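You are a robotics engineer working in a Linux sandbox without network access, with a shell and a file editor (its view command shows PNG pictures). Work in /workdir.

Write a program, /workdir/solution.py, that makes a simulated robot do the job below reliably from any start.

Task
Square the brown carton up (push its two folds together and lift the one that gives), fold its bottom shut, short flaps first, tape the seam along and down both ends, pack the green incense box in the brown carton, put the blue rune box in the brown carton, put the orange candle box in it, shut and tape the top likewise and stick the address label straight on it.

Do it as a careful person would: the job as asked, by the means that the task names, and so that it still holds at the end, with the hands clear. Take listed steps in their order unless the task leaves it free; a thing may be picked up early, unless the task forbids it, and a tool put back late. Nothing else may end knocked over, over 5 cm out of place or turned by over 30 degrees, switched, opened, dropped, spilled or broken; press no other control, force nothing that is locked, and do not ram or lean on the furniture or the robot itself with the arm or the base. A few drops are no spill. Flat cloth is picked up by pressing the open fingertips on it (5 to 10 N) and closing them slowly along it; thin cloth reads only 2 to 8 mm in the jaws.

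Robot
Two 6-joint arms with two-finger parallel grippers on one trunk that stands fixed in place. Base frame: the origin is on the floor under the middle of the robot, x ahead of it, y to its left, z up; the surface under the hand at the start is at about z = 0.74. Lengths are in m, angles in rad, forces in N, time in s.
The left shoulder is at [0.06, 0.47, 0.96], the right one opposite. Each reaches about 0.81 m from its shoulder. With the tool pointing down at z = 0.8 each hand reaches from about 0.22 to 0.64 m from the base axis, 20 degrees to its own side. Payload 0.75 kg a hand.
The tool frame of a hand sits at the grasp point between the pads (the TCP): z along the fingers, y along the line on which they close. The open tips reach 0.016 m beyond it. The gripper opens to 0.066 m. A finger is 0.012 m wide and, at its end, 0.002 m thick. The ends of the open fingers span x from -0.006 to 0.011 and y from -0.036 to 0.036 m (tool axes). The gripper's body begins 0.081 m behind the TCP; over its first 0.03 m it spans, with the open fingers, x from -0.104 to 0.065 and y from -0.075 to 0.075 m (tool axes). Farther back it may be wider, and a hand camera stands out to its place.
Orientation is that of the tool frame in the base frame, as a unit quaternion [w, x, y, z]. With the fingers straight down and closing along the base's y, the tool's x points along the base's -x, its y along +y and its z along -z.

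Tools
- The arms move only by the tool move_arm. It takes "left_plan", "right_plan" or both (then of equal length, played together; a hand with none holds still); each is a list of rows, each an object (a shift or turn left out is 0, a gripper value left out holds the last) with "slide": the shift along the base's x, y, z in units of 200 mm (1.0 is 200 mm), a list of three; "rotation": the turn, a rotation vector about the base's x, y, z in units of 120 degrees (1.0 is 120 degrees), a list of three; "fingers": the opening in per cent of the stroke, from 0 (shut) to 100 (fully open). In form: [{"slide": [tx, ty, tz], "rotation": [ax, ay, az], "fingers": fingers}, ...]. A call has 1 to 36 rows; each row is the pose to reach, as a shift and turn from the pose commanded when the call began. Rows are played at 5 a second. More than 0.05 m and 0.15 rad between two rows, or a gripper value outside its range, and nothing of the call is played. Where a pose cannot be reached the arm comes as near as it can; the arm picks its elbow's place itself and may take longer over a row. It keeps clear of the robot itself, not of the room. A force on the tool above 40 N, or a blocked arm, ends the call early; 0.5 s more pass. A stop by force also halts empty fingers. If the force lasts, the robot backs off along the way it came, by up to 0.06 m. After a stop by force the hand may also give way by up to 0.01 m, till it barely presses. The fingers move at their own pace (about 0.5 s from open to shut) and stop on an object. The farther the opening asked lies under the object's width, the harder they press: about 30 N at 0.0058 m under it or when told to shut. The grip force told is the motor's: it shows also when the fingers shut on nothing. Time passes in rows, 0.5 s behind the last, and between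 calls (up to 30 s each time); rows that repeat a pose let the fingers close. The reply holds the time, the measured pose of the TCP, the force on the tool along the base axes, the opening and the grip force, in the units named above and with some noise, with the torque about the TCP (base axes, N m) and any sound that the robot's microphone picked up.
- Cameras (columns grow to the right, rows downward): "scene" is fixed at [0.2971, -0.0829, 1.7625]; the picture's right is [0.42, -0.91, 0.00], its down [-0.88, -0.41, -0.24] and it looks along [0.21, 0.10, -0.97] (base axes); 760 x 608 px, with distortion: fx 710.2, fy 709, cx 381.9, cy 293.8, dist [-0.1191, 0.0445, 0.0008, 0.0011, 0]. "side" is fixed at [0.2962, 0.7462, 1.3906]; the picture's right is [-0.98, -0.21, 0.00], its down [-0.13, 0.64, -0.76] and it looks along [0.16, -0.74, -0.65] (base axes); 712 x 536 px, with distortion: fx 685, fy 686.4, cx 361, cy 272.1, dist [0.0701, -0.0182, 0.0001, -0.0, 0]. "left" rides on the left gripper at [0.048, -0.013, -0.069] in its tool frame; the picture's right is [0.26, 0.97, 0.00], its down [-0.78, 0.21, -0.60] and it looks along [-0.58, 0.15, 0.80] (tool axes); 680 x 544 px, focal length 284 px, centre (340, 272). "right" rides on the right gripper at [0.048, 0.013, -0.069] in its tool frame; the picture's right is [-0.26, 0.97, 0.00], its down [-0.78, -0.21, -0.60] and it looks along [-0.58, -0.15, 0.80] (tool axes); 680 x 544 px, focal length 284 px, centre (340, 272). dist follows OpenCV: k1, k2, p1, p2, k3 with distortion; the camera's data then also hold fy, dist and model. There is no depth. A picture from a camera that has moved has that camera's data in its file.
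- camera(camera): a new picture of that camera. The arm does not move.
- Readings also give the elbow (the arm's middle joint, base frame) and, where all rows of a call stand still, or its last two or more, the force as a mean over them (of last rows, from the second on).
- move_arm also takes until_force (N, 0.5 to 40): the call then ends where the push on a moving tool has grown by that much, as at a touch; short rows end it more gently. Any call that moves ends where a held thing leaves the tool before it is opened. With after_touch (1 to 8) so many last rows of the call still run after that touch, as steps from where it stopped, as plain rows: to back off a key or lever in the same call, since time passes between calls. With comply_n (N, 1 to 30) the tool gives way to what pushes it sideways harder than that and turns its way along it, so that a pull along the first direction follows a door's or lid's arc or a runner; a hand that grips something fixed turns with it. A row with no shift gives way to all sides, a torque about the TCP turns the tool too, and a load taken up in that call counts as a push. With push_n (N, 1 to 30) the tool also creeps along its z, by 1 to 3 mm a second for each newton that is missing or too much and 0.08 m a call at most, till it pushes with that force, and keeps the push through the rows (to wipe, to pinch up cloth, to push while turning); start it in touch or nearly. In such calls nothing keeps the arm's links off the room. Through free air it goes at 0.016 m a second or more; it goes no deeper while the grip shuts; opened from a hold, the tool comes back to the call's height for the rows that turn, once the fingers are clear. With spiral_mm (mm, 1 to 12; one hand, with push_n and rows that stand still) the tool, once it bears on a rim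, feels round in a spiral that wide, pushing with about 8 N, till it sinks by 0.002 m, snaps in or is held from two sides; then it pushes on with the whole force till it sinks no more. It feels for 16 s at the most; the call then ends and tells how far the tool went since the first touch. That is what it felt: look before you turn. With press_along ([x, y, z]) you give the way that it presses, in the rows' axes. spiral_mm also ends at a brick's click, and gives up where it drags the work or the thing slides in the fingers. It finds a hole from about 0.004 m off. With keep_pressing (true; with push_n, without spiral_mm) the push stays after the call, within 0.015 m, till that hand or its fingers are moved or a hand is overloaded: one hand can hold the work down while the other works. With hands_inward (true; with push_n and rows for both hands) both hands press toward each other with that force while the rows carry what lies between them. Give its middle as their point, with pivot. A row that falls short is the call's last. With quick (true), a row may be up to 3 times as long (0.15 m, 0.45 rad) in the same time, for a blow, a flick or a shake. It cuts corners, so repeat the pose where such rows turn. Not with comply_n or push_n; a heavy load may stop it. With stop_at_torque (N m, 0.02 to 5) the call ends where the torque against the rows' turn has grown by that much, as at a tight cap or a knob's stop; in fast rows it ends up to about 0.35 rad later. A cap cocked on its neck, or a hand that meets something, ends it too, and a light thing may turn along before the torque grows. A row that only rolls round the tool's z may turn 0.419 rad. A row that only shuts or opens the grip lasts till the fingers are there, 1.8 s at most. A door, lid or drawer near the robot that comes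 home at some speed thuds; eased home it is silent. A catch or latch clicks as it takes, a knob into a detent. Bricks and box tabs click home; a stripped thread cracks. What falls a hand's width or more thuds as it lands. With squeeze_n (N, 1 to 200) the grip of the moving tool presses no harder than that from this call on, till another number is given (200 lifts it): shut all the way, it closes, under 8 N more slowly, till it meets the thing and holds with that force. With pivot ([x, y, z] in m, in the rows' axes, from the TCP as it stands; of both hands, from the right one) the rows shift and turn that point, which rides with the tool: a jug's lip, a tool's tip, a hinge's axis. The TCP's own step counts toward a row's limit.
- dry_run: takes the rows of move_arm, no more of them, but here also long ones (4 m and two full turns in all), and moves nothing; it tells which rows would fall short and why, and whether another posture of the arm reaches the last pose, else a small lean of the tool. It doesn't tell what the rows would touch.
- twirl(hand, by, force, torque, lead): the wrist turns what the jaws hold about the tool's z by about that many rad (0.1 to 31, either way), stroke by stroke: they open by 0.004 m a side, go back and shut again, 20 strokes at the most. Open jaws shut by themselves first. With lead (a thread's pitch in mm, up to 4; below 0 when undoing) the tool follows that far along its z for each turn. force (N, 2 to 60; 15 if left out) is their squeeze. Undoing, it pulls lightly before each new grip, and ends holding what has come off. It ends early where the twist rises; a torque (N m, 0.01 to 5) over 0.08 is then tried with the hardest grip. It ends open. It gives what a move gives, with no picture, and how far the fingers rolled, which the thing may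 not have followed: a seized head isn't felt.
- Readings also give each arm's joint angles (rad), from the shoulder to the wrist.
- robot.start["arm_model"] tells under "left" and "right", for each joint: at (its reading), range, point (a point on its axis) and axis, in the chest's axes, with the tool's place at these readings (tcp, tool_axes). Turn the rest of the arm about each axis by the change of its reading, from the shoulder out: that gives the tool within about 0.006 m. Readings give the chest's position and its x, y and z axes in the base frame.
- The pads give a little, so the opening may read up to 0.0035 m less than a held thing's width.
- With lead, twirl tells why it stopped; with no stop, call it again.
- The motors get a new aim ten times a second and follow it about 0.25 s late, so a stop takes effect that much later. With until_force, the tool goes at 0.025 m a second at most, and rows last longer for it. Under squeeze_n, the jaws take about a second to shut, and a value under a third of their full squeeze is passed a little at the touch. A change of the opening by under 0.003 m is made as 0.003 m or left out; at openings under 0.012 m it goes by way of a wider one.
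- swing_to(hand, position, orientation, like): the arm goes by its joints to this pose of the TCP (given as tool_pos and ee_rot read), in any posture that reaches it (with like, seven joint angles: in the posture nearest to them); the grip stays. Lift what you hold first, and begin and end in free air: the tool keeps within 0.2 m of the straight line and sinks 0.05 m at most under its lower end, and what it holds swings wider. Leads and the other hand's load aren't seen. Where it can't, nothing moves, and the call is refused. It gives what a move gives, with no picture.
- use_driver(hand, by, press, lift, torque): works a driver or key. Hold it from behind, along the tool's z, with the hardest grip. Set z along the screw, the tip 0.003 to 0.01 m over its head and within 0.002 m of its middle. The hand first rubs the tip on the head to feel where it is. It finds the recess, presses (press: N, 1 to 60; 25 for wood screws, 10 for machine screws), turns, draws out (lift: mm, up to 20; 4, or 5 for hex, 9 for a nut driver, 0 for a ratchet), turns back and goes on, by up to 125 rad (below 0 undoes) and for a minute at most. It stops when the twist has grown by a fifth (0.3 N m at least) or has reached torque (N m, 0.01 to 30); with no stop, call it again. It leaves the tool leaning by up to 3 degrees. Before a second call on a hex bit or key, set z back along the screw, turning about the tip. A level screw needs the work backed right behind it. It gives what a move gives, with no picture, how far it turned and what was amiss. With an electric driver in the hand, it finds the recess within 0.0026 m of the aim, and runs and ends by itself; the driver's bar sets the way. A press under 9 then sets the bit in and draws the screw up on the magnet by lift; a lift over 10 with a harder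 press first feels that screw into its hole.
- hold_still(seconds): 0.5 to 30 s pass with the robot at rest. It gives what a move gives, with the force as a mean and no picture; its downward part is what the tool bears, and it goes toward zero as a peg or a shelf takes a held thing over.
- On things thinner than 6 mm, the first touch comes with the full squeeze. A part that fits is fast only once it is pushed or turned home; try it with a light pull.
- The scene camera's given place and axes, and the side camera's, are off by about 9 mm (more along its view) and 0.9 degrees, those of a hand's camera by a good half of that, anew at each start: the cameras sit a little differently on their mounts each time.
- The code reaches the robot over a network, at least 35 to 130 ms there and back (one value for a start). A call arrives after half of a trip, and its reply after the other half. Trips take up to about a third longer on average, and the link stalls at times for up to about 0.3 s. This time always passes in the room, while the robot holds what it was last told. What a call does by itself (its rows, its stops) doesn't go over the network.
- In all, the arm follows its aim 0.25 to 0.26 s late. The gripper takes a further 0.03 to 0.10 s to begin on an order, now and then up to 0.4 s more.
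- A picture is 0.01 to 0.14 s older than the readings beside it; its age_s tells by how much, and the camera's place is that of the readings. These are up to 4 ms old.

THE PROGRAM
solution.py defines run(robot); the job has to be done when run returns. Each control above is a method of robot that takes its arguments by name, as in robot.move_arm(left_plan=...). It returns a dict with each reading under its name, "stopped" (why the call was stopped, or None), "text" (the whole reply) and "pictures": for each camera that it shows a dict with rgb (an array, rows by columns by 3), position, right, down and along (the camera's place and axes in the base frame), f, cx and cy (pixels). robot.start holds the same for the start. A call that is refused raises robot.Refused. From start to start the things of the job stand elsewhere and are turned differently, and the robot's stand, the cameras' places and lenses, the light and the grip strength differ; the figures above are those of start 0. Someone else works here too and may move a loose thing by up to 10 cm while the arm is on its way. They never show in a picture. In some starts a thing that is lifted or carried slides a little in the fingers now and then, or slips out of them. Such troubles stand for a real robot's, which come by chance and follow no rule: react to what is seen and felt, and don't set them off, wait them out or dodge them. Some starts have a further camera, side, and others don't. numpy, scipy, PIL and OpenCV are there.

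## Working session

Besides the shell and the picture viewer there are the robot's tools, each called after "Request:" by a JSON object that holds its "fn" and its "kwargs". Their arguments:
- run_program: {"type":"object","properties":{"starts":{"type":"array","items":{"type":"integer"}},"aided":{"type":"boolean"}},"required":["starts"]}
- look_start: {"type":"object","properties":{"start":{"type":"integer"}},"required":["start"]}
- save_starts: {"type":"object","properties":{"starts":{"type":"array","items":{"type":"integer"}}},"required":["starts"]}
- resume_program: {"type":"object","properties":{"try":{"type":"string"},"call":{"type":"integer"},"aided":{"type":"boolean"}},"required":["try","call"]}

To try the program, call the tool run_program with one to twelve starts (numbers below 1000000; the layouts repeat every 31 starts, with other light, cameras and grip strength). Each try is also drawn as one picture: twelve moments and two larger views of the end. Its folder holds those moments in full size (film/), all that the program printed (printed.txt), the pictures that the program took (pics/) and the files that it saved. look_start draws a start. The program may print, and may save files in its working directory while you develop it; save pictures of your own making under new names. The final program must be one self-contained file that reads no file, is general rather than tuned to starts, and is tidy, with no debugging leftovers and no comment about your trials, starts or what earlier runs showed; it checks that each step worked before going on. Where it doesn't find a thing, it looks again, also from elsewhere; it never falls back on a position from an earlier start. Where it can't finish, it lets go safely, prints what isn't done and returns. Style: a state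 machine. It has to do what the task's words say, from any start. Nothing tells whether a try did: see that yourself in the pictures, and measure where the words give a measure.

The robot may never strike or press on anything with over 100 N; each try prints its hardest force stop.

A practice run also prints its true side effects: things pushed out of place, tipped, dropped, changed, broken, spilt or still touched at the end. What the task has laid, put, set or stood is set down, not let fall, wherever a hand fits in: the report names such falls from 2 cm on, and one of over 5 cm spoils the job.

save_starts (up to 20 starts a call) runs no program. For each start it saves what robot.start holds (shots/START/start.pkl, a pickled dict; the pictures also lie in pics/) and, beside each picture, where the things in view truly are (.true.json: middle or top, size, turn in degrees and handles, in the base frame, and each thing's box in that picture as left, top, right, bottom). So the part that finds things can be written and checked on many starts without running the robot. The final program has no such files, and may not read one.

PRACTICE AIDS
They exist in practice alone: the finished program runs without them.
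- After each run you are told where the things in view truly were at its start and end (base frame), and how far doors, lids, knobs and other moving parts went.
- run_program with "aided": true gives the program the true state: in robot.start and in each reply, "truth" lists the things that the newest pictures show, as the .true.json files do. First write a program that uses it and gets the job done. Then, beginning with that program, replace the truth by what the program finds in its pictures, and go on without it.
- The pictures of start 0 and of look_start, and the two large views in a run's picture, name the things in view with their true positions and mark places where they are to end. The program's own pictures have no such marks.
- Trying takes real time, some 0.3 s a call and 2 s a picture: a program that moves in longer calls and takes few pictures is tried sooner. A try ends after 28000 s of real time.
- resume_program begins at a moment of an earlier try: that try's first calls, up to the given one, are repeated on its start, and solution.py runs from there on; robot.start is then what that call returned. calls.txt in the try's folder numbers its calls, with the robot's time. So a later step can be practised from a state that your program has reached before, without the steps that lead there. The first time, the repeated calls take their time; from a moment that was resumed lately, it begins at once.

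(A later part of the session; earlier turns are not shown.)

```bash
cd /workdir; cat p/g_carton.py
```

```text
# ------------------------------------------------------------------ handling the carton

DRIFTS = (0.06, 0.1)            # the carton may be slid this far to the right while it is squared
FLAT_MIDDLE = Pose(-X * WIDTH / 2)


def squaring(arm, ground, slide, level=0.0):
    """One hand's steps to square the flat carton, in stages. The left holds its fold down, the right lifts the other.

    The walls are taken well past square, as they spring back. The level is that of the table for this hand.
    """
    table = ground.moved(Z * (TABLE + level))

    def at(skew, force=0.0, ease_off=0.0):
        swing, rock = rad(min(skew, 88)), rad(max(skew - 88, 0))
        drift = -X * (slide * (1 - math.cos(swing)) + ease_off)
        right = vec(-LENGTH / 2 - WIDTH * math.cos(swing), 0, WIDTH * math.sin(swing))
        left = vec(LENGTH * (math.cos(rock) - 0.5), 0, LENGTH * math.sin(rock))
        push = unit(left - right) * force
        if arm.side < 0:
            lean = np.interp(skew, (100, 135), (18, 30))
            return touch(table, right + drift + Z * (0.0028 + ease_off * 0.3), aim(0, lean), FORE_CORNER, push)
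        lean, down = np.interp(skew, (35, 88), (16, 46)), np.interp(skew, (10, 40, 80, 85), (3, 1.5, 1.5, 0))
        return touch(table, left + drift + Z * 0.0125 * math.sin(rad(lean)), aim(180, lean), FORE_CORNER,
                     -push * (1, 1, min(1, rock * 10)) - Z * down)

    def closing(*skews):
        return [at(skew, np.interp(skew, (2, 3, 6, 7.5, 24, 35, 50, 80, 130, 135), (8, 9, 13.5, 15, 15, 8, 4, 2, 2, 5)))
                for skew in np.r_[skews]]

    out, first, last = ground.R @ X * arm.side, at(2), at(88, 0, 0.012)
    easing = [at(skew, np.interp(skew, (88, 105, 133, 135), (0, 0.5, 0.5, 3)), np.interp(skew, (88, 105), (0.012, 0)))
              for skew in np.r_[135:88:-2]]
    return {"beside": [first.moved(out * 0.01 + Z * 0.035), first.moved(out * 0.009)], "touch": [first],
            "press": closing(2, 3), "break": closing(slice(4, 7), slice(7.5, 25, 1.5), slice(26, 37, 2)),
            "swing": closing(slice(38, 135, 2), 135, 135) + easing,
            "leave": [last, last.moved(out * 0.02 + Z * 0.015), last.moved(out * 0.035 + Z * 0.07)]}


def hinge(name, angle):
    """A flap's frame on the carton's top: x along its crease, y out of its outer face, z to its free edge."""
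    turn, half = {"near": (0, WIDTH), "left": (-90, LENGTH), "far": (180, WIDTH), "right": (90, LENGTH)}[name]
    return Pose(R=Rz(rad(turn))) @ Pose((0, (half + BOARD) / 2, HINGE[name] - HEIGHT / 2), Rx(rad(angle)))


def on_flap(top, name, angle, axes, force=0.0, along=0.0, up=0.058, face=1, at=TIP):
    """The step that presses a fingertip on the outer face (1) or the inner one (-1) of a flap at that angle."""
    flap = hinge(name, angle)
    return touch(top, flap @ vec(along, face * BOARD / 2, up), axes, at, -flap.R[:, 1] * face * force)


def inward(arm):
    """The heading, on the carton, from an arm's side to its middle."""
    return 90 + 90 * arm.side


class CartonWork(Cell):
    """Squaring the carton, turning it about and folding its flaps."""

    def __init__(self, robot):
        super().__init__(robot)
        self.fold_bias = 0.0            # how much higher than usual the right hand takes its fold

    @property
    def footing(self):
        """The pose on the floor under the carton's middle."""
        return flat_pose(*self.carton.middle.p[:2], self.carton.ground.yaw)

    def merit_at(self, ground, plan, *arguments):
        """How well a plan would go with the carton at that place."""
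        kept = self.carton.ground
        self.carton.put(ground)
        worth = merit(plan, *arguments)
        self.carton.put(kept)
        return worth

    def station(self, aside=0.0):
        """Where the carton stands for folding and packing."""
        return flat_pose(max(0.42, self.edge + 0.09), aside, rad(90))

    def depth(self):
        """How far ahead the middle of the lying carton should be."""
        return min(0.465, self.leaflet.ground.p[0] - 0.145) if self.leaflet in self.things else 0.465

    def tilted(self, footing, angle, lift=0.0):
        """The carton's middle when it is rolled about its length by an angle, its lowest edge so far over the table."""
        height = HALF_WIDTH * abs(math.sin(angle)) + self.carton.foot * math.cos(angle)
        return footing @ Pose(Z * (TABLE + height + lift), Rx(angle))

    def rolling(self, start, end, angles, lift):
        """Frames of the carton's middle as it is lifted a little, taken to another footing and angle and set down."""
        middle = [self.tilted(start.toward(end, t), np.interp(t, (0, 1), angles), lift) for t in np.linspace(0, 1, 9)]
        return [self.tilted(start, angles[0])] + middle + [self.tilted(end, angles[1])]

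    # -------------------------------------------------------------- flat

    def flat_room(self, grounds):
        """How far the flat carton's outline stays from everything else at these places."""
        rim = Solid(FLAT_MIDDLE.moved(Z * (TABLE + 0.005)), (LENGTH + WIDTH + BOARD, 2 * ON_FLAPS, 0))
        points = np.vstack([ground @ rim.pose @ rim.edges(0.02)[0] for ground in grounds])
        return min(solid.distance(points).min() for solid in self.surroundings(self.carton))

    def squaring_ways(self, drift):
        def make(arm):
            stages = squaring(arm, self.carton.ground, drift)
            return [step for steps in stages.values() for step in steps[:-1:8] + steps[-1:]]

        return self.plan_both(make, [()], moving=[self.carton])

    def squaring_merit(self, ground, drift):
        """How well the carton can be squared from there, and then stood up."""
        return min(self.merit_at(ground, self.squaring_ways, drift), (self.flat_room([ground]) + 0.008) / 0.015,
                   self.merit_at(ground @ Pose(-X * drift), self.standing_ways), (ground.p[0] - self.edge) / 0.06)

    def berth(self):
        """A better place to square the carton than where it lies, if there is one and it is needed; else None."""
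        def place(ahead, aside, turn):
            return flat_pose(self.depth() + ahead, aside, rad(90 + turn))

        ground = self.carton.ground
        here = max(self.squaring_merit(ground, drift) for drift in DRIFTS) if abs(wrap(ground.yaw - rad(90))) < rad(13) else -1
        if here > 0.6:
            return None
        options = around((0, -0.02, 0.02, -0.04), np.r_[-0.025:0.1:0.012], (0, 8, -8), DRIFTS)
        best, worth = best_of(options, lambda *option: self.squaring_merit(place(*option[:3]), option[3]),
                              strays((0, 0.05, 0, DRIFTS[0]), (4, 1.5, 0.015, 1)))
        return None if here > max(0, worth - 0.3) else place(*best[:3])

    def line_up(self, end):
        """Slide the flat carton to another place under two fingertips."""
        carton = self.carton
        start, finish = carton.ground @ FLAT_MIDDLE, end @ FLAT_MIDDLE

        def slide(ahead, aside):
            return [start.toward(finish, t).moved(vec(ahead, aside, 0) * math.sin(math.pi * t)) for t in np.linspace(0, 1, 9)]

        middles = slide(*max(around((0, -0.025, 0.025, -0.05), (0, -0.025, 0.025)), key=lambda bulge: min(
            self.flat_room([middle @ FLAT_MIDDLE.inv() for middle in slide(*bulge)[2:]]), 0.008) - 0.05 * norm(bulge)))

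        def make(arm, heading, lean):
            points = [middle @ vec(arm.side * 0.09, 0, TABLE + 0.012) for middle in middles]
            steps = [touch(Pose(), point, aim(heading * arm.side, lean), REAR_CORNER,
                           -Z * 7 + (point - before) / max(norm(point - before), 0.002) * 2.5)
                     for before, point in zip(points[:1] + points, points + points[-1:])]
            return [steps[0].moved(Z * 0.03), steps[0].moved(0)] + steps + [steps[-1].moved(0), steps[-1].moved(Z * 0.03)]

        ways = self.plan_both(make, around((-60, -80, -40), (20, 30, 10)), touching=[carton])
        self.approach(ways, 0)
        self.confirm(carton)
        self.follow({arm: way.steps[1:] for arm, way in ways.items()}, 0.008)
        carton.put(end)
        self.watch()

    def square(self):
        """Push the folds together. Taken too low the right one does not give, taken too high the finger slips over it."""
        carton, left, right = self.carton, self.left, self.right
        drift = max(DRIFTS, key=partial(self.squaring_merit, carton.ground))
        self.approach(self.squaring_ways(drift), 0)
        self.confirm(carton)
        beside = {arm: squaring(arm, carton.ground, drift)["beside"][-1] for arm in self.arms}
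        levels = self.feel(beside, TABLE, REAR_CORNER)
        levels[right] += self.fold_bias
        stages = {arm: squaring(arm, carton.ground, drift, levels[arm]) for arm in self.arms}

        def stage(name, pace):
            """Tells how much farther apart than meant the fingertips then are."""
            self.follow({arm: stages[arm][name] for arm in self.arms}, pace)
            return norm(left.pose @ FORE_CORNER - right.pose @ FORE_CORNER) - norm(left.aim @ FORE_CORNER - right.aim @ FORE_CORNER)

        self.follow({arm: stages[arm]["beside"][1:] for arm in self.arms})
        self.settle(right, within=0.0006)
        stage("touch", 0.003)
        gap = stage("press", 0.01)
        if gap > -0.012:
            gap = stage("break", 0.01)
        if abs(gap) > 0.012:
            self.fold_bias += math.copysign(0.0013, gap)
            if gap > 0:
                self.follow({arm: [Step(step.pose, step.force * 0.6, step.at).moved(0) for step in stages[arm]["break"][::-4]]
                             for arm in self.arms}, 0.01)
            self.follow({arm: stages[arm]["beside"][:1] for arm in self.arms}, 0.01)
            raise Trouble("the carton has stayed flat")
        stage("swing", 0.01)
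        stage("leave", 0.01)
        carton.put(carton.ground @ Pose(-X * (drift + 0.005)))
        self.watch(skew=(80, 30))

    # -------------------------------------------------------------- turning

    def standing_ways(self):
        def make(arm, lean, across):
            frames = self.rolling(self.footing, self.station(), (-math.pi / 2, 0), 0.01)
            name, splay = arm.hand, np.interp(range(len(frames)), (1, 5), (0, -22))
            steps = [Step(frame @ Pose(Z * HEIGHT / 2) @ hinge(name, angle) @ Pose(R=Rz(rad(90 * arm.side)))
                          @ Pose((0, across, 0.055), aim(90, lean, 180)), Z * 0.4) for frame, angle in zip(frames, splay)]
            return [steps[0].backed(0.046)] + steps + [steps[-1].backed(0.045)]

        return self.plan_both(make, around((25, 15, 35, 45), (-0.015, 0, 0.015)), strays((25, -0.015), (0.004, 1)),
                              moving=[self.carton], opening=0.04)

    def stand(self):
        """Take the lying carton by the short flaps of its open end and stand it with that end up."""
        carton = self.carton
        paths = self.come_to(carton, self.standing_ways(), 0.04)
        self.follow({arm: steps[1:2] for arm, steps in paths.items()}, 0.015)
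        self.grip(self.arms, 0)
        if min(arm.width for arm in self.arms) < 0.001:
            raise Trouble("a hand has missed its flap")
        self.follow({arm: steps[2:-2] for arm, steps in paths.items()}, 0.012)
        carton.stand()
        carton.put(self.station())
        carton.expect(skew=(90, 0))
        self.settle(*self.arms)
        self.follow({arm: steps[-2:-1] for arm, steps in paths.items()}, 0.003)
        self.grip(self.arms, STROKE)
        self.follow({arm: steps[-1:] for arm, steps in paths.items()})
        self.watch(skew=(89, 4), left=(-5, 12), right=(-5, 12), near=(0, 4), far=(0, 4))

    def swept_room(self, footings):
        """How far the foot of the standing carton stays from everything else at these places."""
        rim = Solid(Z * (TABLE + 0.005), (2 * HALF_LENGTH, 2 * HALF_WIDTH, 0))
        points = np.vstack([footing @ rim.pose @ rim.edges(0.02)[0] for footing in footings])
        return min(solid.distance(points).min() for solid in self.surroundings(self.carton))

    def turning_ways(self, end):
        """Ways to slide the standing carton to a footing with two opposite corners caught between the open fingers."""
        def footings():
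            return [self.footing.toward(end, t) for t in np.linspace(0, 1, 7)]

        def make(arm, swivel, lean):
            corner, heading = vec(HALF_LENGTH, -HALF_WIDTH, 0) * arm.side, inward(arm) - 45
            point = corner + Rz(rad(heading - swivel)) @ X * STROKE / 2 + Z * (TABLE + self.carton.foot + 0.02)
            steps = [touch(footing, point, aim(heading + swivel, lean), FORE_CORNER, -unit(corner) * 2.5)
                     for footing in footings()]
            return ([steps[0].backed(0.04), steps[0].backed(0.004)] + steps
                    + [steps[-1], steps[-1].backed(0.004), steps[-1].backed(0.04)])

        if self.swept_room(footings()[2:]) < min(0.004, self.swept_room([self.footing])):
            raise Trouble("there is no room to turn the carton")
        return self.plan_both(make, around((0, 12, -12, 22, -22), (45, 35, 55, 27)), strays((0, 45), (0.003, 0.002)),
                              moving=[self.carton], opening=STROKE)

    def handle(self, ways):
        """Close in on the carton with both open hands and move it."""
        paths = self.come_to(self.carton, ways, STROKE)
        self.follow({arm: steps[1:3] for arm, steps in paths.items()}, 0.006)
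        self.follow({arm: steps[3:] for arm, steps in paths.items()}, 0.008)

    def turn(self, end):
        self.handle(self.turning_ways(end))
        self.carton.put(end)
        return self.watch()

    def place_for(self, plan, options, place, cost):
        """None if the plan goes well where the carton stands, else the best place to turn it to first."""
        def value(*option):
            worth = self.merit_at(place(*option), plan)
            return min(worth, merit(self.turning_ways, place(*option)) + 0.3) if worth > 0 else worth

        here = merit(plan)
        if here > 0.6:
            return None
        best, worth = best_of(options, value, cost)
        return None if here > max(0, worth - 0.3) else place(*best)

    def tipping_ways(self, end):
        """Ways to lay the carton down, clamped by its end walls between the open fingertips, which stand nearly square to them."""
        def make(arm, azimuth, slant):
            axes = Rx(-rad(azimuth)) @ aim(inward(arm), 90 - slant)
            point = vec(arm.side * HALF_LENGTH, 0.03, min(0.01, 0.038 - 0.0345 * math.sin(rad(azimuth))))
            frames = self.rolling(self.footing, end, (0, math.pi / 2), 0.012)
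            steps = [touch(frame, point, axes, FORE_CORNER, -X * arm.side * 7) for frame in frames]
            first, last = frames[0].R @ X * arm.side, frames[-1].R @ X * arm.side
            return [steps[0].moved(first * 0.016), steps[0].moved(0)] + steps + [steps[-1].moved(0), steps[-1].moved(last * 0.016)]

        return self.plan_both(make, around((50, 65, 35, 80, 20), (12, 15, 8)), strays((50, 12), (0.002, 0.005)),
                              moving=[self.carton], opening=STROKE)

    def tipping_end(self):
        """The best place to lay the carton down from where it stands."""
        def place(ahead, aside):
            return flat_pose(self.depth() + ahead, aside, rad(90))

        best, _ = best_of(around((0, -0.02), (0, -0.025, 0.025, -0.05, 0.05, -0.075)),
                              lambda *option: merit(self.tipping_ways, place(*option)), strays(0, (8, 2)))
        return place(*best)

    def tipping_place(self):
        def plan():
            if abs(wrap(self.carton.ground.yaw - rad(90))) > rad(15):
                raise Trouble("the carton is turned the wrong way for tipping")
            return self.tipping_ways(self.tipping_end())

        return self.place_for(plan, around((0, -0.03, 0.03, -0.06)), self.station, strays(0, [2]))

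    def tip_over(self):
        """Lay the carton down with its taped end away from the robot."""
        carton, end = self.carton, self.tipping_end()
        self.handle(self.tipping_ways(end))
        carton.bottom_shut = True
        carton.lay()
        carton.put(end)
        self.watch(**{name: (0, 6) for name in carton.FLAPS})

    # -------------------------------------------------------------- flaps

    def sweep(self, make, options, cost=None):
        """Work on the flaps with the closed fingertips of both hands."""
        paths = self.come_to(self.carton, self.plan_both(make, options, cost, moving=[self.carton]), 0)
        self.follow({arm: steps[1:] for arm, steps in paths.items()}, 0.01)

    def spread(self, names):
        """Bend two flaps, one for each hand, so far outwards that they stay out of the way."""
        carton = self.carton

        def make(arm, turn, lean):
            name = names[self.arms.index(arm)]
            start, axes = carton.flap(name), aim(inward(arm) + turn * arm.side, lean)
            steps = [on_flap(carton.top, name, angle, axes, np.interp(start - angle, (-4, 6, 62), (0, 1.5, 3.5)), face=-1)
                     for angle in np.linspace(start + 22, -90, 10)]
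            steps += [on_flap(carton.top, name, angle, axes, face=-1) for angle in (-75, -55, -35)]
            return [steps[0].moved(Z * 0.04)] + steps + [steps[-1].moved(Z * 0.05)]

        leans = (40, 30, 50) if "near" in names else (5, 15, 0)
        self.sweep(make, around((0, 20, -20, 40), leans), strays((0, leans[0]), (0.002, 0.004)))
        self.watch(**{name: (-43, 15) for name in names})

    def fold_short_flaps(self):
        """Press both short flaps in, well past level, as they spring back.

        A carton without a bottom shears if the fingers slide on its flaps, so there they begin nearly level, pads first.
        """
        carton = self.carton

        def make(arm, turn, flattest):
            def at(angle, force=0.0):
                lean = np.interp(angle, (5, 45, 80, 105, 130), (flattest, 45, 45, 38, 26))
                corner = FORE_CORNER + (REAR_CORNER - FORE_CORNER) * np.interp(angle, (30, 60), (0, 1))
                return on_flap(carton.top, arm.hand, angle, aim(inward(arm) + turn * arm.side, lean), force, up=0.055, at=corner)

            start = carton.flap(arm.hand)
            steps = [at(angle, np.interp(angle - start, (0, 10, 45), (0, 2.5, 7))) for angle in np.linspace(start - 18, 124, 14)]
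            return steps + [at(angle) for angle in (120, 100, 80, 60)] + [at(60).moved(Z * 0.04)]

        self.sweep(make, around((0, 15, -15, 30), (45,) if carton.bottom_shut else (78,)), strays(0, (0.004, 0)))
        self.watch(left=(73, 25), right=(73, 25))

    def fold_long_flaps(self):
        """Bring the near flap over the short ones while the left hand holds these down, then press both well in."""
        carton, left, right = self.carton, self.left, self.right
        begun = carton.flap("near")

        def pinch(angle, lean, down=0.0):
            flap = carton.top @ hinge("near", angle)
            pose = flap @ Pose((-0.085, 0, 0.05), aim(0, lean))
            return Step(pose, -Z * down, pose.inv() @ flap @ (-X * 0.06))

        def pinching(lean):
            return ([pinch(begun, lean).backed(0.055)] + [pinch(angle, lean) for angle in (begun, 0, 35, 65, 38)]
                    + [pinch(38, lean).backed(0.06)])

        def holding(turn, tilt):
            def at(x, y, z, lean, force=0.0):
                step = touch(carton.top, vec(x, y, z), Rx(-rad(tilt)) @ aim(180 + turn, lean, 90), TIP + Y * 0.0345)
                return Step(step.pose, -Z * force)

            return [at(-0.055, -0.008, 0.085, 28), at(-0.055, -0.008, 0.03, 25), at(-0.053, -0.008, -0.01, 22, 2),
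                    at(-0.051, -0.016, 0.03, 22), at(-0.03, -0.022, 0.07, 24), at(0.02, -0.03, 0.13, 30)]

        def pressing(name, start, heading, lean):
            along = -0.025 if name == "near" else -0.02
            steps = [on_flap(carton.top, name, angle, aim(heading, lean), np.interp(angle - start, (-5, 5, 90), (0, 1, 4)), along)
                     for angle in np.linspace(start - 22, 106, 11)]
            return steps + [on_flap(carton.top, name, angle, aim(heading, lean), 0, along) for angle in (100, 75, 50, 28)]

        pin = self.plan(right, pinching, around((60, 50, 70, 40)), strays(60, [0.004]), moving=[carton], opening=0.04)
        hold = self.plan(left, holding, around((0, 6, 12), (0, 4, 8)), strays(0, (0.005, 0.006)), moving=[carton], opening=STROKE)
        self.approach({right: pin}, 0.04)
        self.approach({left: hold}, STROKE)
        self.confirm(carton)
        lean, holds = pin.option[0], holding(*hold.option)
        self.follow({right: [pinch(begun, lean)]}, 0.015)
        self.grip([right], 0)
        if right.width < 0.001:
            raise Trouble("the right hand has missed the near flap")
        self.follow({right: [pinch(angle, lean, 4) for angle in ramp(begun, min(begun, 0) * 0.2, 12)]})
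        self.follow({left: holds[1:2]})
        self.settle(left)
        self.follow({left: holds[2:3]}, 0.007)
        self.follow({right: [pinch(angle, lean, 5) for angle in ramp(0, 50, 6)]})
        self.follow({left: holds[3:]}, 0.012)
        self.follow({right: [pinch(angle, lean, 5) for angle in (55, 60, 65)]})
        carton.expect(near=(65, 0), left=(85, 0), right=(85, 0))

        far = self.plan(left, partial(pressing, "far", carton.flap("far")), around((175, 190, 160), (48, 38, 58)),
                        strays((175, 48), (0.003, 0.004)), moving=[carton], other=right.balls())
        self.approach({left: far}, 0)
        self.follow({left: far.steps[1:11]}, 0.007)
        self.follow({right: [pinch(angle, lean, 2) for angle in (55, 45, 38)]})
        self.grip([right], 0.02)
        self.follow({right: [pinch(38, lean).backed(0.07)]})
        carton.expect(near=(38, 0), far=(100, 0))

        near = self.plan(right, partial(pressing, "near", 35), around((-25, -10, -40), (50, 40, 60)),
                         strays((-25, 50), (0.003, 0.004)), moving=[carton], other=left.balls())
        self.travel(right, near.postures[0], 0)
        self.follow({right: near.steps[1:11]}, 0.007)
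        self.follow({left: far.steps[11:], right: near.steps[11:]}, 0.008)
        self.watch(near=(50, 20), far=(50, 20), left=(78, 0), right=(78, 0))
```

```bash
cd /workdir; cat p/i_pack.py p/j_job.py p/z_dbg.py; cat mk.sh res.sh sl.sh par.sh; cat off.py; cat v/tx.py
```

```text
# ------------------------------------------------------------------ packing and labelling

FLOOR = -HEIGHT + 0.0045        # of the carton's inside, from its top
BERTHS = {"green incense box": (0, 0.048), "blue rune box": (-0.042, -0.02), "orange candle box": (0.048, -0.02)}


def box_grip(box, lean, roll, along, tilt=0):
    """The tool in a box's frame, holding it across its width. Tilted sideways, it rights the box as it closes."""
    return touch(Pose(), vec(along, 0, box.parts[0].half[2] - 0.017), Rx(rad(tilt)) @ aim(0, lean, roll)).pose


def label_grip(frame, x, z, pitch, roll):
    """The fingertips, one over the other, at a place along a label's frame."""
    return touch(frame, vec(x, 0, z), aim(0, 90 - pitch, roll))


class PackWork(TapeWork):
    """Putting the boxes into the carton and the label onto it."""

    def stowing(self, arm, box, grasp):
        """The best way to set a box, held so, down at its berth in the carton; None if there is none."""
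        half, (x, y), top = box.parts[0].half, BERTHS[box.name], self.carton.top

        def make(tilt, pitch, turn, shift, sideways):
            R = Rx(rad(tilt)) @ Ry(rad(pitch)) @ Rz(rad(turn))
            down = Step(top @ Pose((x + shift, y + sideways, FLOOR + np.abs(R[2]) @ half + 0.002), R) @ grasp.inv())
            above = down.moved(Z * 0.075 - top.R @ Y * y * 0.3)
            return [above.moved(Z * 0.06), above, down.moved(Z * 0.02), down]

        solids, opening = self.obstacles(), 2 * half[1] + 0.008
        options = around((0, 8, 16, 24, -8, -16), (0, 7, -7), (0, 180), (0, 0.01, -0.01), (0, -0.006 * np.sign(y)))
        return best_way(arm, make, options, lambda q: clearance(arm.cover(q, opening), solids),
                        strays((0, 0, 0, 0, 0), (0.002, 0.008, 0, 2, 4)), least=-0.002, enough=0.007)

    def pick(self, box):
        self.spot(box)
        arm, half = self.arm_for(box), box.parts[0].half
        grips = around((10, 20, 0, 30, 40), (0, 180), (0, -half[0] * 0.35))
        stowings = {grip: self.stowing(arm, box, box_grip(box, *grip).inv()) for grip in grips}

        def make(turn, tilt, *grip):
            step = Step(box.pose @ Pose(R=Rz(rad(turn))) @ box_grip(box, *grip, tilt))
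            return [step.backed(0.04), step, step.moved(Z * 0.03).backed(0.02), step.moved(Z * 0.05).backed(0.06)]

        turns = (0, 180) if half[0] > half[1] else (0, 90, 180, 270)
        options = [(*way, *grip) for way in around(turns, (0, 9, -9, 17, -17)) for grip in grips if stowings[grip]]
        opening = min(STROKE, 2 * half[1] + 0.02)
        way = self.plan(arm, make, options,
                        lambda turn, tilt, *grip: 0.2 - stowings[grip].merit + 0.001 * grip[0] + abs(grip[2]) + 0.006 * abs(tilt),
                        enough=0.008, opening=opening, moving=[box], touching=self.trays)
        steps = self.come_to(box, {arm: way}, opening)[arm]
        self.follow({arm: [steps[1].backed(0.025)]}, 0.012)
        self.settle(arm)
        self.follow({arm: steps[1:2]}, 0.007)
        self.take(arm, box, box_grip(box, *way.option[2:]).inv(), 2 * half[1] - 0.008)
        self.follow({arm: steps[2:]}, 0.012)

    def stow(self, arm):
        box, carton = arm.thing, self.carton
        way = self.stowing(arm, box, arm.grasp)
        if way is None:
            raise Trouble(f"there is no way into the carton for the {box.name}")
        self.approach({arm: way}, None)
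        self.confirm(carton)
        self.follow({arm: way.steps[1:2]}, 0.015)
        self.settle(arm)
        self.follow({arm: way.steps[2:]}, 0.008)
        placed = carton.top.inv() @ arm.aim @ arm.grasp
        self.release(arm, 2 * box.parts[0].half[1] + 0.008)
        self.follow({arm: way.steps[2::-1]}, 0.015)
        carton.contents[box] = flat_pose(*placed.p[:2], placed.yaw, FLOOR + box.parts[0].half[2])
        self.watch(**{name: (carton.flap(name), 6) for name in carton.FLAPS})

    # -------------------------------------------------------------- the label

    def sticking(self, turn, side, pitch, roll):
        """The left hand's steps to lay the hanging label on the carton, far end first, and to let go of it."""
        frame = self.carton.top @ flat_pose(0, 0.028 * side, rad(turn), BOARD)
        arc = [(LABEL_LENGTH / 2 - math.sqrt(0.01 - z * z), z) for z in (0.05, 0.03, 0.013)]
        return frame, [label_grip(frame, x, z, pitch, roll) for x, z in [(-0.02, 0.11), (-0.02, 0.068)] + arc
                       + [(-0.075, 0.016), (-0.12, 0.06)]]

    def label(self):
        left, right, feeder = self.left, self.right, self.feeder
        self.spot(feeder)

        def peeling(pitch, roll):
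            return [label_grip(feeder.pose, x, z, pitch, roll) for x, z in (
                (-0.08, 0.02), (-0.07, 0), (-0.044, 0), (-0.046, 0.03), (-0.05, 0.06), (-0.06, 0.1), (-0.09, 0.15))]

        peel = self.plan(left, peeling, around((30, 22, 40), (90, -90)), strays((30, 0), (0.005, 0)), opening=0.02,
                         touching=[feeder])
        self.approach({left: peel}, 0.02)
        self.confirm(feeder, left)
        steps = peeling(*peel.option)
        self.follow({left: steps[1:2]}, 0.01)
        self.settle(left)
        self.follow({left: steps[2:3]}, 0.006)
        self.grip([left], 0)
        self.follow({left: steps[3:]}, 0.006)

        lay = self.plan(left, lambda *option: self.sticking(*option, *peel.option)[1], around((180, 0), (1, -1)),
                        touching=[self.carton])
        frame, steps = self.sticking(*lay.option, *peel.option)
        self.approach({left: lay}, None)
        self.confirm(self.carton)
        self.follow({left: steps[1:-2]}, 0.005)

        def dab(x, heading, lean):
            return [touch(frame, vec(x, 0, z), aim(heading, lean), REAR_CORNER, -Z * force)
                    for z, force in ((0.03, 0), (0, 0), (0, 6), (0, 6), (0, 0), (0.012, 0))]

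        press = self.plan(right, partial(dab, 0.04), around((180, 150, 210, 120, 90), (45, 35, 55)), strays((180, 45), (0.001, 0.003)),
                          touching=[self.carton], other=left.balls())
        self.approach({right: press}, 0)
        self.follow({right: press.steps[1:4]}, 0.008)
        self.grip([left], 0.012)
        self.follow({left: steps[-2:]}, 0.006)
        self.rest(left)
        self.follow({right: press.steps[4:] + [step for x in (0.01, -0.02, -0.048) for step in dab(x, *press.option)[1:]]}, 0.008)


# ------------------------------------------------------------------ the job

class State(Enum):
    SURVEY = "find the things"
    LINE_UP = "line the flat carton up"
    SQUARE = "square the carton"
    STAND = "stand the carton up"
    TURN = "turn the carton"
    SHORT_FLAPS = "fold the short flaps"
    LONG_FLAPS = "fold the long flaps"
    TAKE_GUN = "take the tape gun"
    TAPE = "tape the seam"
    PUT_GUN = "put the tape gun back"
    INSPECT = "inspect the tape"
    TIP_OVER = "tip the carton over"
    SPREAD = "spread the top flaps"
    PICK = "pick a box up"
    STOW = "put a box into the carton"
    LABEL = "stick the label on"
    RECOVER = "let go and look again"
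    DONE = "done"


class Job(PackWork):
    """The state machine. Each state acts and looks at the outcome; what is seen decides on the next state."""

    def __init__(self, robot):
        super().__init__(robot)
        self.surveyed = self.tape_laid = self.taped = self.labelled = False
        self.goal = None                # footing that the carton is to be turned to
        self.visits = Counter()

    @property
    def unpacked(self):
        return [box for box in self.boxes if box not in self.carton.contents]

    def unspread(self):
        return next((names for names in (("far", "near"), ("left", "right")) if max(map(self.carton.flap, names)) > -25), None)

    def after_turn(self, place, state):
        """That state, unless the carton has to be taken to a place first."""
        self.goal = place
        return state if place is None else State.LINE_UP if self.carton.lying else State.TURN

    def off_station(self):
        """The station if the carton stands too far from it; else None."""
        shift, turn = self.footing.gap(self.station())
        return None if shift < 0.03 and turn < rad(9) else self.station()

    def due(self):
        """The state that comes next, by what is known of the things."""
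        carton, holder = self.carton, next((arm for arm in self.arms if arm.thing), None)
        if not self.surveyed:
            return State.SURVEY
        if holder and holder.thing is self.gun:
            return State.PUT_GUN if self.tape_laid else State.TAPE
        if holder:
            return State.STOW
        if self.tape_laid:
            return State.INSPECT
        if carton.skew < 65:
            return self.after_turn(self.berth() if carton.skew < 20 else None, State.SQUARE)
        if carton.lying:
            return State.STAND
        if carton.bottom_shut and self.unpacked:
            return self.after_turn(self.off_station(), State.SPREAD if self.unspread() else State.PICK)
        if not self.taped:
            if min(carton.flap("left"), carton.flap("right")) < 58:
                return self.after_turn(self.off_station(), State.SHORT_FLAPS)
            if min(carton.flap("near"), carton.flap("far")) < 35:
                return self.after_turn(self.off_station(), State.LONG_FLAPS)
            return self.after_turn(self.taping_place(), State.TAKE_GUN)
        if not carton.bottom_shut:
            return self.after_turn(self.tipping_place(), State.TIP_OVER)
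        return State.DONE if self.labelled else State.LABEL

    def do(self, state):
        {State.SURVEY: self.begin, State.LINE_UP: lambda: self.line_up(self.goal), State.SQUARE: self.square, State.STAND: self.stand,
         State.TURN: lambda: self.turn(self.goal), State.SHORT_FLAPS: self.fold_short_flaps,
         State.LONG_FLAPS: self.fold_long_flaps, State.TAKE_GUN: self.take_gun, State.TAPE: self.seal,
         State.PUT_GUN: self.put_gun_back, State.INSPECT: self.inspect, State.TIP_OVER: self.turn_over, State.SPREAD: lambda: self.spread(self.unspread()),
         State.PICK: lambda: self.pick(self.unpacked[0]), State.STOW: lambda: self.stow(self.left if self.left.thing else self.right),
         State.LABEL: self.finish, State.RECOVER: self.recover}[state]()

    def begin(self):
        for arm in self.arms:
            self.swing(arm, arm.q - vec(0, 0.03, 0, 0, 0, 0))
        self.rest()
        self.survey()
        self.surveyed = True

    def seal(self):
        self.tape()
        self.tape_laid = True

    def inspect(self):
        self.taped, self.tape_laid = self.seam_is_taped(), False

    def turn_over(self):
        self.tip_over()
        self.taped = False

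    def finish(self):
        self.label()
        self.labelled = True

    def recover(self):
        for arm in self.arms:
            if not arm.thing:
                if arm.width > 0.001:
                    self.grip([arm], min(STROKE, arm.width + 0.02))
                self.withdraw(arm)
        if self.surveyed:
            carton = self.carton
            hidden = carton.FLAPS if self.taped or self.tape_laid else carton.FLAPS[:2] * int(min(carton.form.value[3:]) > 35)
            self.watch(**{name: (carton.flap(name), 25) for name in carton.FLAPS if name not in hidden})

    def run(self):
        state = self.due()
        while state is not State.DONE:
            self.visits[state] += 1
            if self.visits[state] > 9:
                print("Not done: I could not", state.value)
                break
            try:
                self.do(state)
                state = self.due()
            except Trouble as trouble:
                print(f"Trouble as I tried to {state.value}: {trouble}")
                state = State.RECOVER
        self.rest()


def run(robot):
    Job(robot).run()


# ---- debugging aids (development builds only)
import base64, io, pickle, time, traceback, zlib
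np.set_printoptions(precision=4, suppress=True, linewidth=170)
_LOG = open('log.txt', 'w')
def log(*a): print(*a, file=_LOG); _LOG.flush()
REC, TRUTH, LIVE, CALL0, RESUME, OPT = [], {}, set(), [0], None, {'stop': None, 'side': False, 'hook': None}
def ncall(): return CALL0[0] + len(REC)
def _see(r):
    if 'truth' in r:
        LIVE.clear()
        for t in r['truth']: TRUTH[t['name']] = t; LIVE.add(t['name']); SEEN[t['name']] = ncall()
SEEN = {}
_call = Body.call
def _dcall(self, name, **kw):
    try: r = _call(self, name, **kw)
    except Trouble as e: REC.append((name, None, {})); log('  #%d' % ncall(), e); raise
    REC.append((name, kw.get('camera'), {k: v for k, v in r.items() if k not in ('pictures', 'text')}))
    _see(r)
    if r.get('stopped'): log('  #%d STOP' % ncall(), r['stopped'][:150])
    for k in r:
        if ('reach' in k or 'hear' in k) and r[k]: log('  #%d' % ncall(), k, r[k])
    return r
Body.call = _dcall
def tground(t, turn=0): return flat_pose(t['centre'][0], t['centre'][1], rad(t['yaw'] + turn))
def mm(v): return '(' + ','.join('%.0f' % (x * 1e3) for x in v) + ')'
def true_carton(since=0):
    T = {n: t for n, t in TRUTH.items() if n.startswith('brown carton') and 'inside' not in n}; W = ['left', 'right', 'front', 'back']
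    live = [n for n in T if SEEN[n] >= ncall() - since or n in LIVE]
    if len(live) < 3: return None
    walls = sorted([n for n in T if n.endswith('wall')], key=lambda n: -SEEN[n])
    th = 90 if not walls else 180 - T[walls[0]]['now'] if 'back' in walls[0] else T[walls[0]]['now']
    c, pts, fl = Carton(), {}, {}
    for end, s in (('bottom', 1), ('top', -1)):
        fl[end] = [T.get(f'brown carton {w} {end} flap', {'now': 0})['now'] for w in W]; c.form.value[:] = [th] + fl[end]; S = c.shape()
        for i, w in enumerate(W):
            pts['brown carton' if w == 'front' else f'brown carton {w} wall'] = S[i].pose.p; pts[f'brown carton {w} {end} flap'] = S[4 + i].pose.p * (1, 1, s)
    a, d = np.array([pts[n] for n in live]), np.array([T[n]['centre'] for n in live])
    R = Rotation.align_vectors(d - d.mean(0), a - a.mean(0))[0].as_matrix()
    return Pose(d.mean(0) - R @ a.mean(0), R) @ Pose(-X * WIDTH / 2 * math.cos(rad(th))), th, fl
def report(j, since=3):
    c = j.carton; s = f"M {mm(c.middle.p)} h{deg(c.ground.yaw):.0f} " + ' '.join('%.0f' % v for v in c.form.value); t = true_carton(since)
    if t:
        P, th, fl = t; tilt = deg(math.acos(min(1, np.abs(P.R[2]).max()))); f = fl['top' if c.bottom_shut else 'bottom']; o = fl['bottom' if c.bottom_shut else 'top']
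        if c.bottom_shut: f = [f[0], f[1], f[3], f[2]]
        s += f" | T d{mm(c.middle.p - P.p)} dh{deg(wrap(c.ground.yaw - P.yaw)):.1f} tilt{tilt:.0f} {th:.0f} " + ' '.join('%.0f' % v for v in f) + ' / ' + ' '.join('%.0f' % v for v in o)
    return s
def st(a): return f"{a.hand[0]} tip{mm(a.pose @ TIP)} err{mm(a.pose @ TIP - a.aim @ TIP)} w{a.width * 1e3:.1f}"
def _wrap(cls, name, after):
    f = getattr(cls, name)
    def g(self, *a, **k):
        r = f(self, *a, **k); after(self, r, *a, **k); return r
    setattr(cls, name, g)
SHARES = []
_wrap(Cell, 'track', lambda j, r, th, *a, **k: SHARES.append(r))
_wrap(Cell, 'confirm', lambda j, r, th, *a: NOTES.append('cf%.2f' % SHARES[-1]))
_wrap(Cell, 'watch', lambda j, r, **k: NOTES.append('w%.2f' % SHARES[-1]))
_wrap(Body, 'feel', lambda j, r, *a: NOTES.append('feel' + mm(r.values())))
_agree = agreement
def agreement(*a):
    r = _agree(*a); AG[:] = [r]; return r
AG = [0]
def gun_error(j):
    t, c = TRUTH.get('red tape gun'), true_carton(3)
    if j.right.thing is not j.gun or 'red tape gun' not in LIVE or not c: return ''
    M = j.carton.middle.inv() @ j.right.pose @ j.right.grasp; P = c[0].inv()
    if j.carton.bottom_shut: P = Pose(R=Rx(math.pi)) @ P
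    dc, dh = M @ vec(-0.141, 0.05, 0) - P @ vec(*t['centre']), M @ vec(-0.235, 0.032, 0) - P @ vec(*t['handles'][0]); return mm(dc + (dc - dh) * 1.5)
_wrap(TapeWork, 'regrasp', lambda j, r, a, *k: NOTES.append('rg%.2f/%.0f' % (AG[0], deg(lg(a.grasp.R @ Rx(math.pi))[1])) + gun_error(j)))
_wrap(TapeWork, 'tape_shows', lambda j, r, *a: NOTES.append(''.join('?' if x != x else '#' if x > TAPE_SHOWS else '.' for x in r)))
NOTES = []
class _P(pickle.Pickler):
    def persistent_id(s, o):
        if o is s.robot: return 'robot'
        if isinstance(o, type) and globals().get(o.__name__) is o and o.__module__ == Pose.__module__: return o.__name__
class _U(pickle.Unpickler):
    def persistent_load(s, n): return s.robot if n == 'robot' else globals()[n]
def checkpoint(j, name):
    with open('ck_%04d_%s.pkl' % (ncall(), name), 'wb') as f: p = _P(f, 4); p.robot = j.robot; p.dump((ncall(), {k: v for k, v in j.__dict__.items() if not callable(v)}, TRUTH, SEEN))
_do = Job.do
class Halt(BaseException): pass
def _ddo(self, state):
    if OPT['stop'] and OPT['stop'](self, state): checkpoint(self, state.name); raise Halt
    checkpoint(self, state.name); n = ncall(); NOTES.clear()
    try: _do(self, state)
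    except Trouble as e:
        tb = traceback.extract_tb(e.__traceback__); log(f'{n} {state.name} TROUBLE #{ncall()} {e}', [f.name for f in tb[1:] if f.name not in ('g', 'do', '<lambda>')][-3:], *NOTES, 'last%.2f' % (SHARES or [0])[-1], report(self)); raise
    log(f'{n} {state.name}', *NOTES, report(self))
Job.do = _ddo
def side(j):
    try: j.call('camera', camera='side')
    except Trouble: j.call('camera', camera='scene')
def restore(robot):
    u = _U(io.BytesIO(zlib.decompress(base64.b64decode(RESUME)))); u.robot = robot; n, d, T, S = u.load(); CALL0[0] = n; TRUTH.update(T); SEEN.update(S)
    class Blank:
        start = None
    j = Job.__new__(Job); keep = Body.__init__; Body.__init__ = lambda s, r: None; Job.__init__(j, robot); Body.__init__ = keep; j.__dict__.update(d)
    for old, new in zip([j.gun, j.feeder, j.leaflet] + j.boxes, [make_gun(), make_feeder(), make_leaflet()] + [make_box(n) for n in BOXES]): old.parts = new.parts
    return j
def run(robot):
    _see(robot.start); j = restore(robot) if RESUME else Job(robot)
    try: (OPT['hook'] or Job.run)(j)
    except Halt: pass
    except Exception: log(traceback.format_exc())
    finally: checkpoint(j, 'END'); pickle.dump(({k: v for k, v in robot.start.items() if k not in ('pictures', 'text')}, REC), open('rec.pkl', 'wb')); log('calls', ncall(), 'cpu %.0f' % time.process_time())
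#!/bin/bash
cat p/[a-y]_*.py p/z_dbg.py "$@" > solution.py; python3 -m py_compile solution.py
#!/bin/bash
# res.sh RUN CALL [python lines]: build a solution that goes on from a checkpoint
f=$(ls runs/$1*/ck_$(printf %04d $2)_*.pkl | head -1); echo $f
python3 -c "
import sys,zlib,base64; print('RESUME =',repr(base64.b64encode(zlib.compress(open('$f','rb').read())).decode()))" > v/res.py
shift; shift; for l in "$@"; do if [ -f "$l" ]; then cat "$l"; else echo "$l"; fi; done >> v/res.py
./mk.sh v/res.py
#!/bin/bash
# sl.sh [n]: the logs of the last n tries
for d in $(ls -d runs/*/ | sort | tail -${1:-1}); do echo "== $d"; cut -c1-${W:-200} $d/log.txt | grep -E "${G:-.}"; grep -v "^Trouble" $d/printed.txt | tail -4 | cut -c1-300; done
#!/bin/bash
# par.sh script [layouts]: two processes
export OMP_NUM_THREADS=1 OPENBLAS_NUM_THREADS=1; s=$1; shift; a=(${@:-$(seq 0 30)}); e=(); o=()
for i in "${!a[@]}"; do (( i % 2 )) && o+=(${a[i]}) || e+=(${a[i]}); done
python3 $s ${e[@]} > v/o1.txt 2>&1 & python3 $s ${o[@]} > v/o2.txt 2>&1; wait; cat v/o1.txt v/o2.txt | cut -c1-230
"""offline feasibility: the job with ideal outcomes on the true layouts"""
exec(open('/workdir/core.py').read())
import traceback
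def layout(n):
    f=f'/workdir/v/lay{n}.pkl'
    if not os.path.exists(f):
        s=shot(n); b=Cell(Still(s)); v=View(b.scene,s['pictures']['scene'],b.arms); e=table_edge(v); b.edge=e
        ok=b.search(b.leaflet,[v],(e+0.47,0),0.15,np.radians(np.r_[-36:37:6])); g=b.leaflet.ground
        T=truth(n); P={}
        for th in b.boxes+[b.feeder,b.gun,b.carton]+b.trays:
            if TNAME.get(th.name,th.name) in T: th.put(true_ground(th,T))
            else:
                sh=b.search(th,[v],*(((b.feeder,b.gun)[b.trays.index(th)].centre,0.13) if th in b.trays else ((0.5,0),0.7))); print(n,'perceived',th.name,round(sh,2))
                if th is b.carton: b.orient_flat_carton(v)
            b.things.append(th); P[th.name]=(*th.ground.p[:2],th.ground.yaw)
        pickle.dump((e,g.p[0],g.p[1],g.yaw,ok,P,{k:x for k,x in s.items() if k!='pictures'}),open(f,'wb'))
    return pickle.load(open(f,'rb'))
TURN={'brown carton':180,'label feeder':90}; TNAME={'label feeder':'address label','tape gun':'red tape gun'}
def true_ground(th,T):
    g=tground(T[TNAME.get(th.name,th.name)],TURN.get(th.name,0))
    return g@Pose((0.141,-0.05,0)) if th.name=='tape gun' else g
START=shot(6)
class Ideal(Job):
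    def __init__(s,n):
        s.lay=layout(n); super().__init__(Still(dict(s.lay[6],pictures=START['pictures']))); s.notes=[]
        for a in s.arms: a.camera.mount=MOUNT[a.hand]
    def sync(s,opening=None,arms=()):
        for a in s.arms: a.read=a.goal.copy()
        for a in arms:
            if opening is not None: a.width=max(opening,0.0035) if opening==0 else opening
    def swing(s,a,q): a.command(q); s.sync()
    def play(s,plans,opening=None,**k):
        for a,p in plans.items(): a.command(*p[-1])
        s.sync(opening,plans)
    def take(s,arm,thing,grasp,least): super().take(arm,thing,grasp,0); arm.width=least+0.007
    def feel(s,steps,h,p): return {a:0. for a in steps}
    def picture(s,c): return None
    def confirm(s,*a): pass
    def regrasp(s,*a): return 1
    def seam_is_taped(s):
        c=s.carton; s.watch()
        if not s.glance(s.right, c.top @ (-X * HALF_LENGTH), 0.24, 45 - deg(c.ground.yaw), 38): s.notes.append('noend')
        return True
    def spot(s,t): s.visit(s.arm_for(t),t.centre)
    def watch(s,**angles):
        s.carton.expect(**angles); s.carton.expect(); n=[len(s.glance(a,s.carton.middle.p+Z*0.03,0.38,-75,38)) for a in s.arms if not a.thing]
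        if 0 in n: s.notes.append('noview')
    def survey(s):
        e,x,y,yaw,ok,T,_=s.lay; s.edge=e; s.leaflet.put(flat_pose(x,y,yaw)); s.things=[s.leaflet]
        for th in s.boxes+[s.feeder,s.gun,s.carton]+s.trays: th.put(flat_pose(*T[th.name])); s.things.append(th)
    def plan(s,*a,**k):
        w=super().plan(*a,**k); s.ws.append((a[0].hand[0],w.option,round(w.ease,2),round(w.room*1e3))); return w
_bw=best_way; WHY=[]
def best_way(arm,make,options,room,*a,**k):
    w=_bw(arm,make,options,room,*a,**k)
    if w is None: WHY[:]=[arm,make,options,room]
    return w
_cl=clearance; LAST=[]
def clearance(*a): LAST[:]=a; return _cl(*a)
def culprit():
    (m,r),solids,touch_,other=(list(LAST)+[(),None])[:4] if len(LAST)==2 else (list(LAST)+[None])[:4]; best=(9,)
    for sol,f in [(x,0) for x in solids]+[(x,FINGERTIPS) for x in touch_]:
        d=(sol.distance(m)-r); d[:,:f]=9; i,k=np.unravel_index(d.argmin(),d.shape)
        if d[i,k]<best[0]: best=(d[i,k],f'ball {k-28} vs {sol.colour} {sol.pose.p.round(2)} {d[i,k]*1e3:.0f}')
    return best[1]
def why(n=4):
    arm,make,options,room=WHY; out=[]
    for o in options:
        st=make(*o); poses=[x.pose for x in st[:1]+filled(st,[3]*len(st))]
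        for b in(1,-1):
            q=arm.ik(poses,b); m=np.c_[q-RANGE[:,0],RANGE[:,1]-q,np.abs(q[:,4])-STRAIGHT_WRIST]; i,k=np.unravel_index(m.argmin(),m.shape); e=ease(q); r=room(q) if e>-0.3 else np.array([-1.])
            out.append((min(e,0.05)+min(r.min(),0.005)*10,f'   {o} bend {b} ease {e:.2f} at {i/3:.1f}/{len(st)} {"lo hi st".split()[k//6]}{k%6} room {r.min()*1e3:.0f} at {r.argmin()/3:.1f} '+(culprit() if e>-0.3 else '')))
    for x in sorted(out,reverse=True)[:n]: print(x[1])
_gw=Job.gun_way
def gun_way(s,*a):
    w=_gw(s,*a); s.ws.append(('gun',w.option,round(w.ease,2),round(w.room*1e3))); return w
Job.gun_way=gun_way
_b=Cell(Still(START)); MOUNT={a.hand:a.camera.mount for a in _b.arms}
def go(n,verbose=False,upto=None,job=None):
    j=job or Ideal(n); j.ws=[]; seq=[]; t0=time.process_time(); st=None
    try:
        for i in range(40):
            st=j.due()
            if st is State.DONE or (upto and upto(j,st)): break
            j.ws=[]; WHY.clear(); t=time.process_time(); j.do(st); seq.append(st.name)
            if verbose: print(st.name,'%.1fs'%(time.process_time()-t),j.ws[-4:],j.notes); j.notes=[]
    except Trouble as e:
        tb=traceback.extract_tb(e.__traceback__); print(n,'FAIL',len(seq),st.name,e,[f.name+':'+str(f.lineno) for f in tb[2:]][-4:]); WHY and why(4 if verbose else 1); return j
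    if not upto: print(n,st.name,len(seq),'%.0fs'%(time.process_time()-t0),set(j.notes))
    return j
if __name__=='__main__':
    ns=[int(x) for x in sys.argv[1:]]
    for n in ns: go(n,len(ns)==1)
def est(arm):
    sag,fr=arm.sag_and_friction(arm.q); tool,J=arm.jacobian(arm.q); f,p=arm.load
    tau=(arm.asked-arm.read-sag-fr*arm.rub-arm.trim)*STIFFNESS-J.T@np.r_[f,np.cross(tool.R@p,f)]
    r=tool.R@arm.grasp.p; A=(J[:3]+np.cross(J[3:].T,r).T).T; w=1/(fr*STIFFNESS)
    return np.linalg.lstsq(A*w[:,None],tau*w,rcond=None)[0]
def tr(j,tag):
    r=REC[-1][2]; a=j.right; top=j.carton.top; U=top.inv(); g=TRUTH.get('red tape gun'); cw=TRUTH['brown carton']; M=a.pose@a.grasp
    dc,dh=U.R@(vec(*g['centre'])-M@vec(-0.141,0.05,0)),U.R@(vec(*g['handles'][0])-M@vec(-0.235,0.032,0))
    log(tag,f"car{mm(U@vec(*cw['centre']))}{cw['yaw']:.0f} F{np.round(U.R@est(a),1)} w{a.width*1e3:.1f} read{mm((U@M).p)} off{mm(dc+(dc-dh)*1.5)}",' '.join(j.heard)); j.heard.clear()
def start(j):
    left,right,carton=j.left,j.right,j.carton
    j.poise_gun(); tape,hold,brace=j.taping_ways(right.grasp).values()
    holds=j.come_to(carton,{left:hold},STROKE)[left]; j.follow({left:holds[1:3]},0.006); carton.expect(**{n:(90,0) for n in carton.FLAPS})
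    def at(x,z,slope=92,ahead=0.0,down=0.0):
        gun=carton.top@Pose((x,0,z),Rx(rad(-90))@Rz(rad(180-slope))); return Step(gun@right.grasp.inv(),carton.top.R@vec(ahead,0,-down),right.grasp.p)
    def go(tag,*steps,pace=0.007): j.follow({right:list(steps)},pace); tr(j,tag)
    return at,go,holds,brace
_l=log
def log(*a):
    if not (len(a)>1 and a[1]=='heard'): _l(*a)
```

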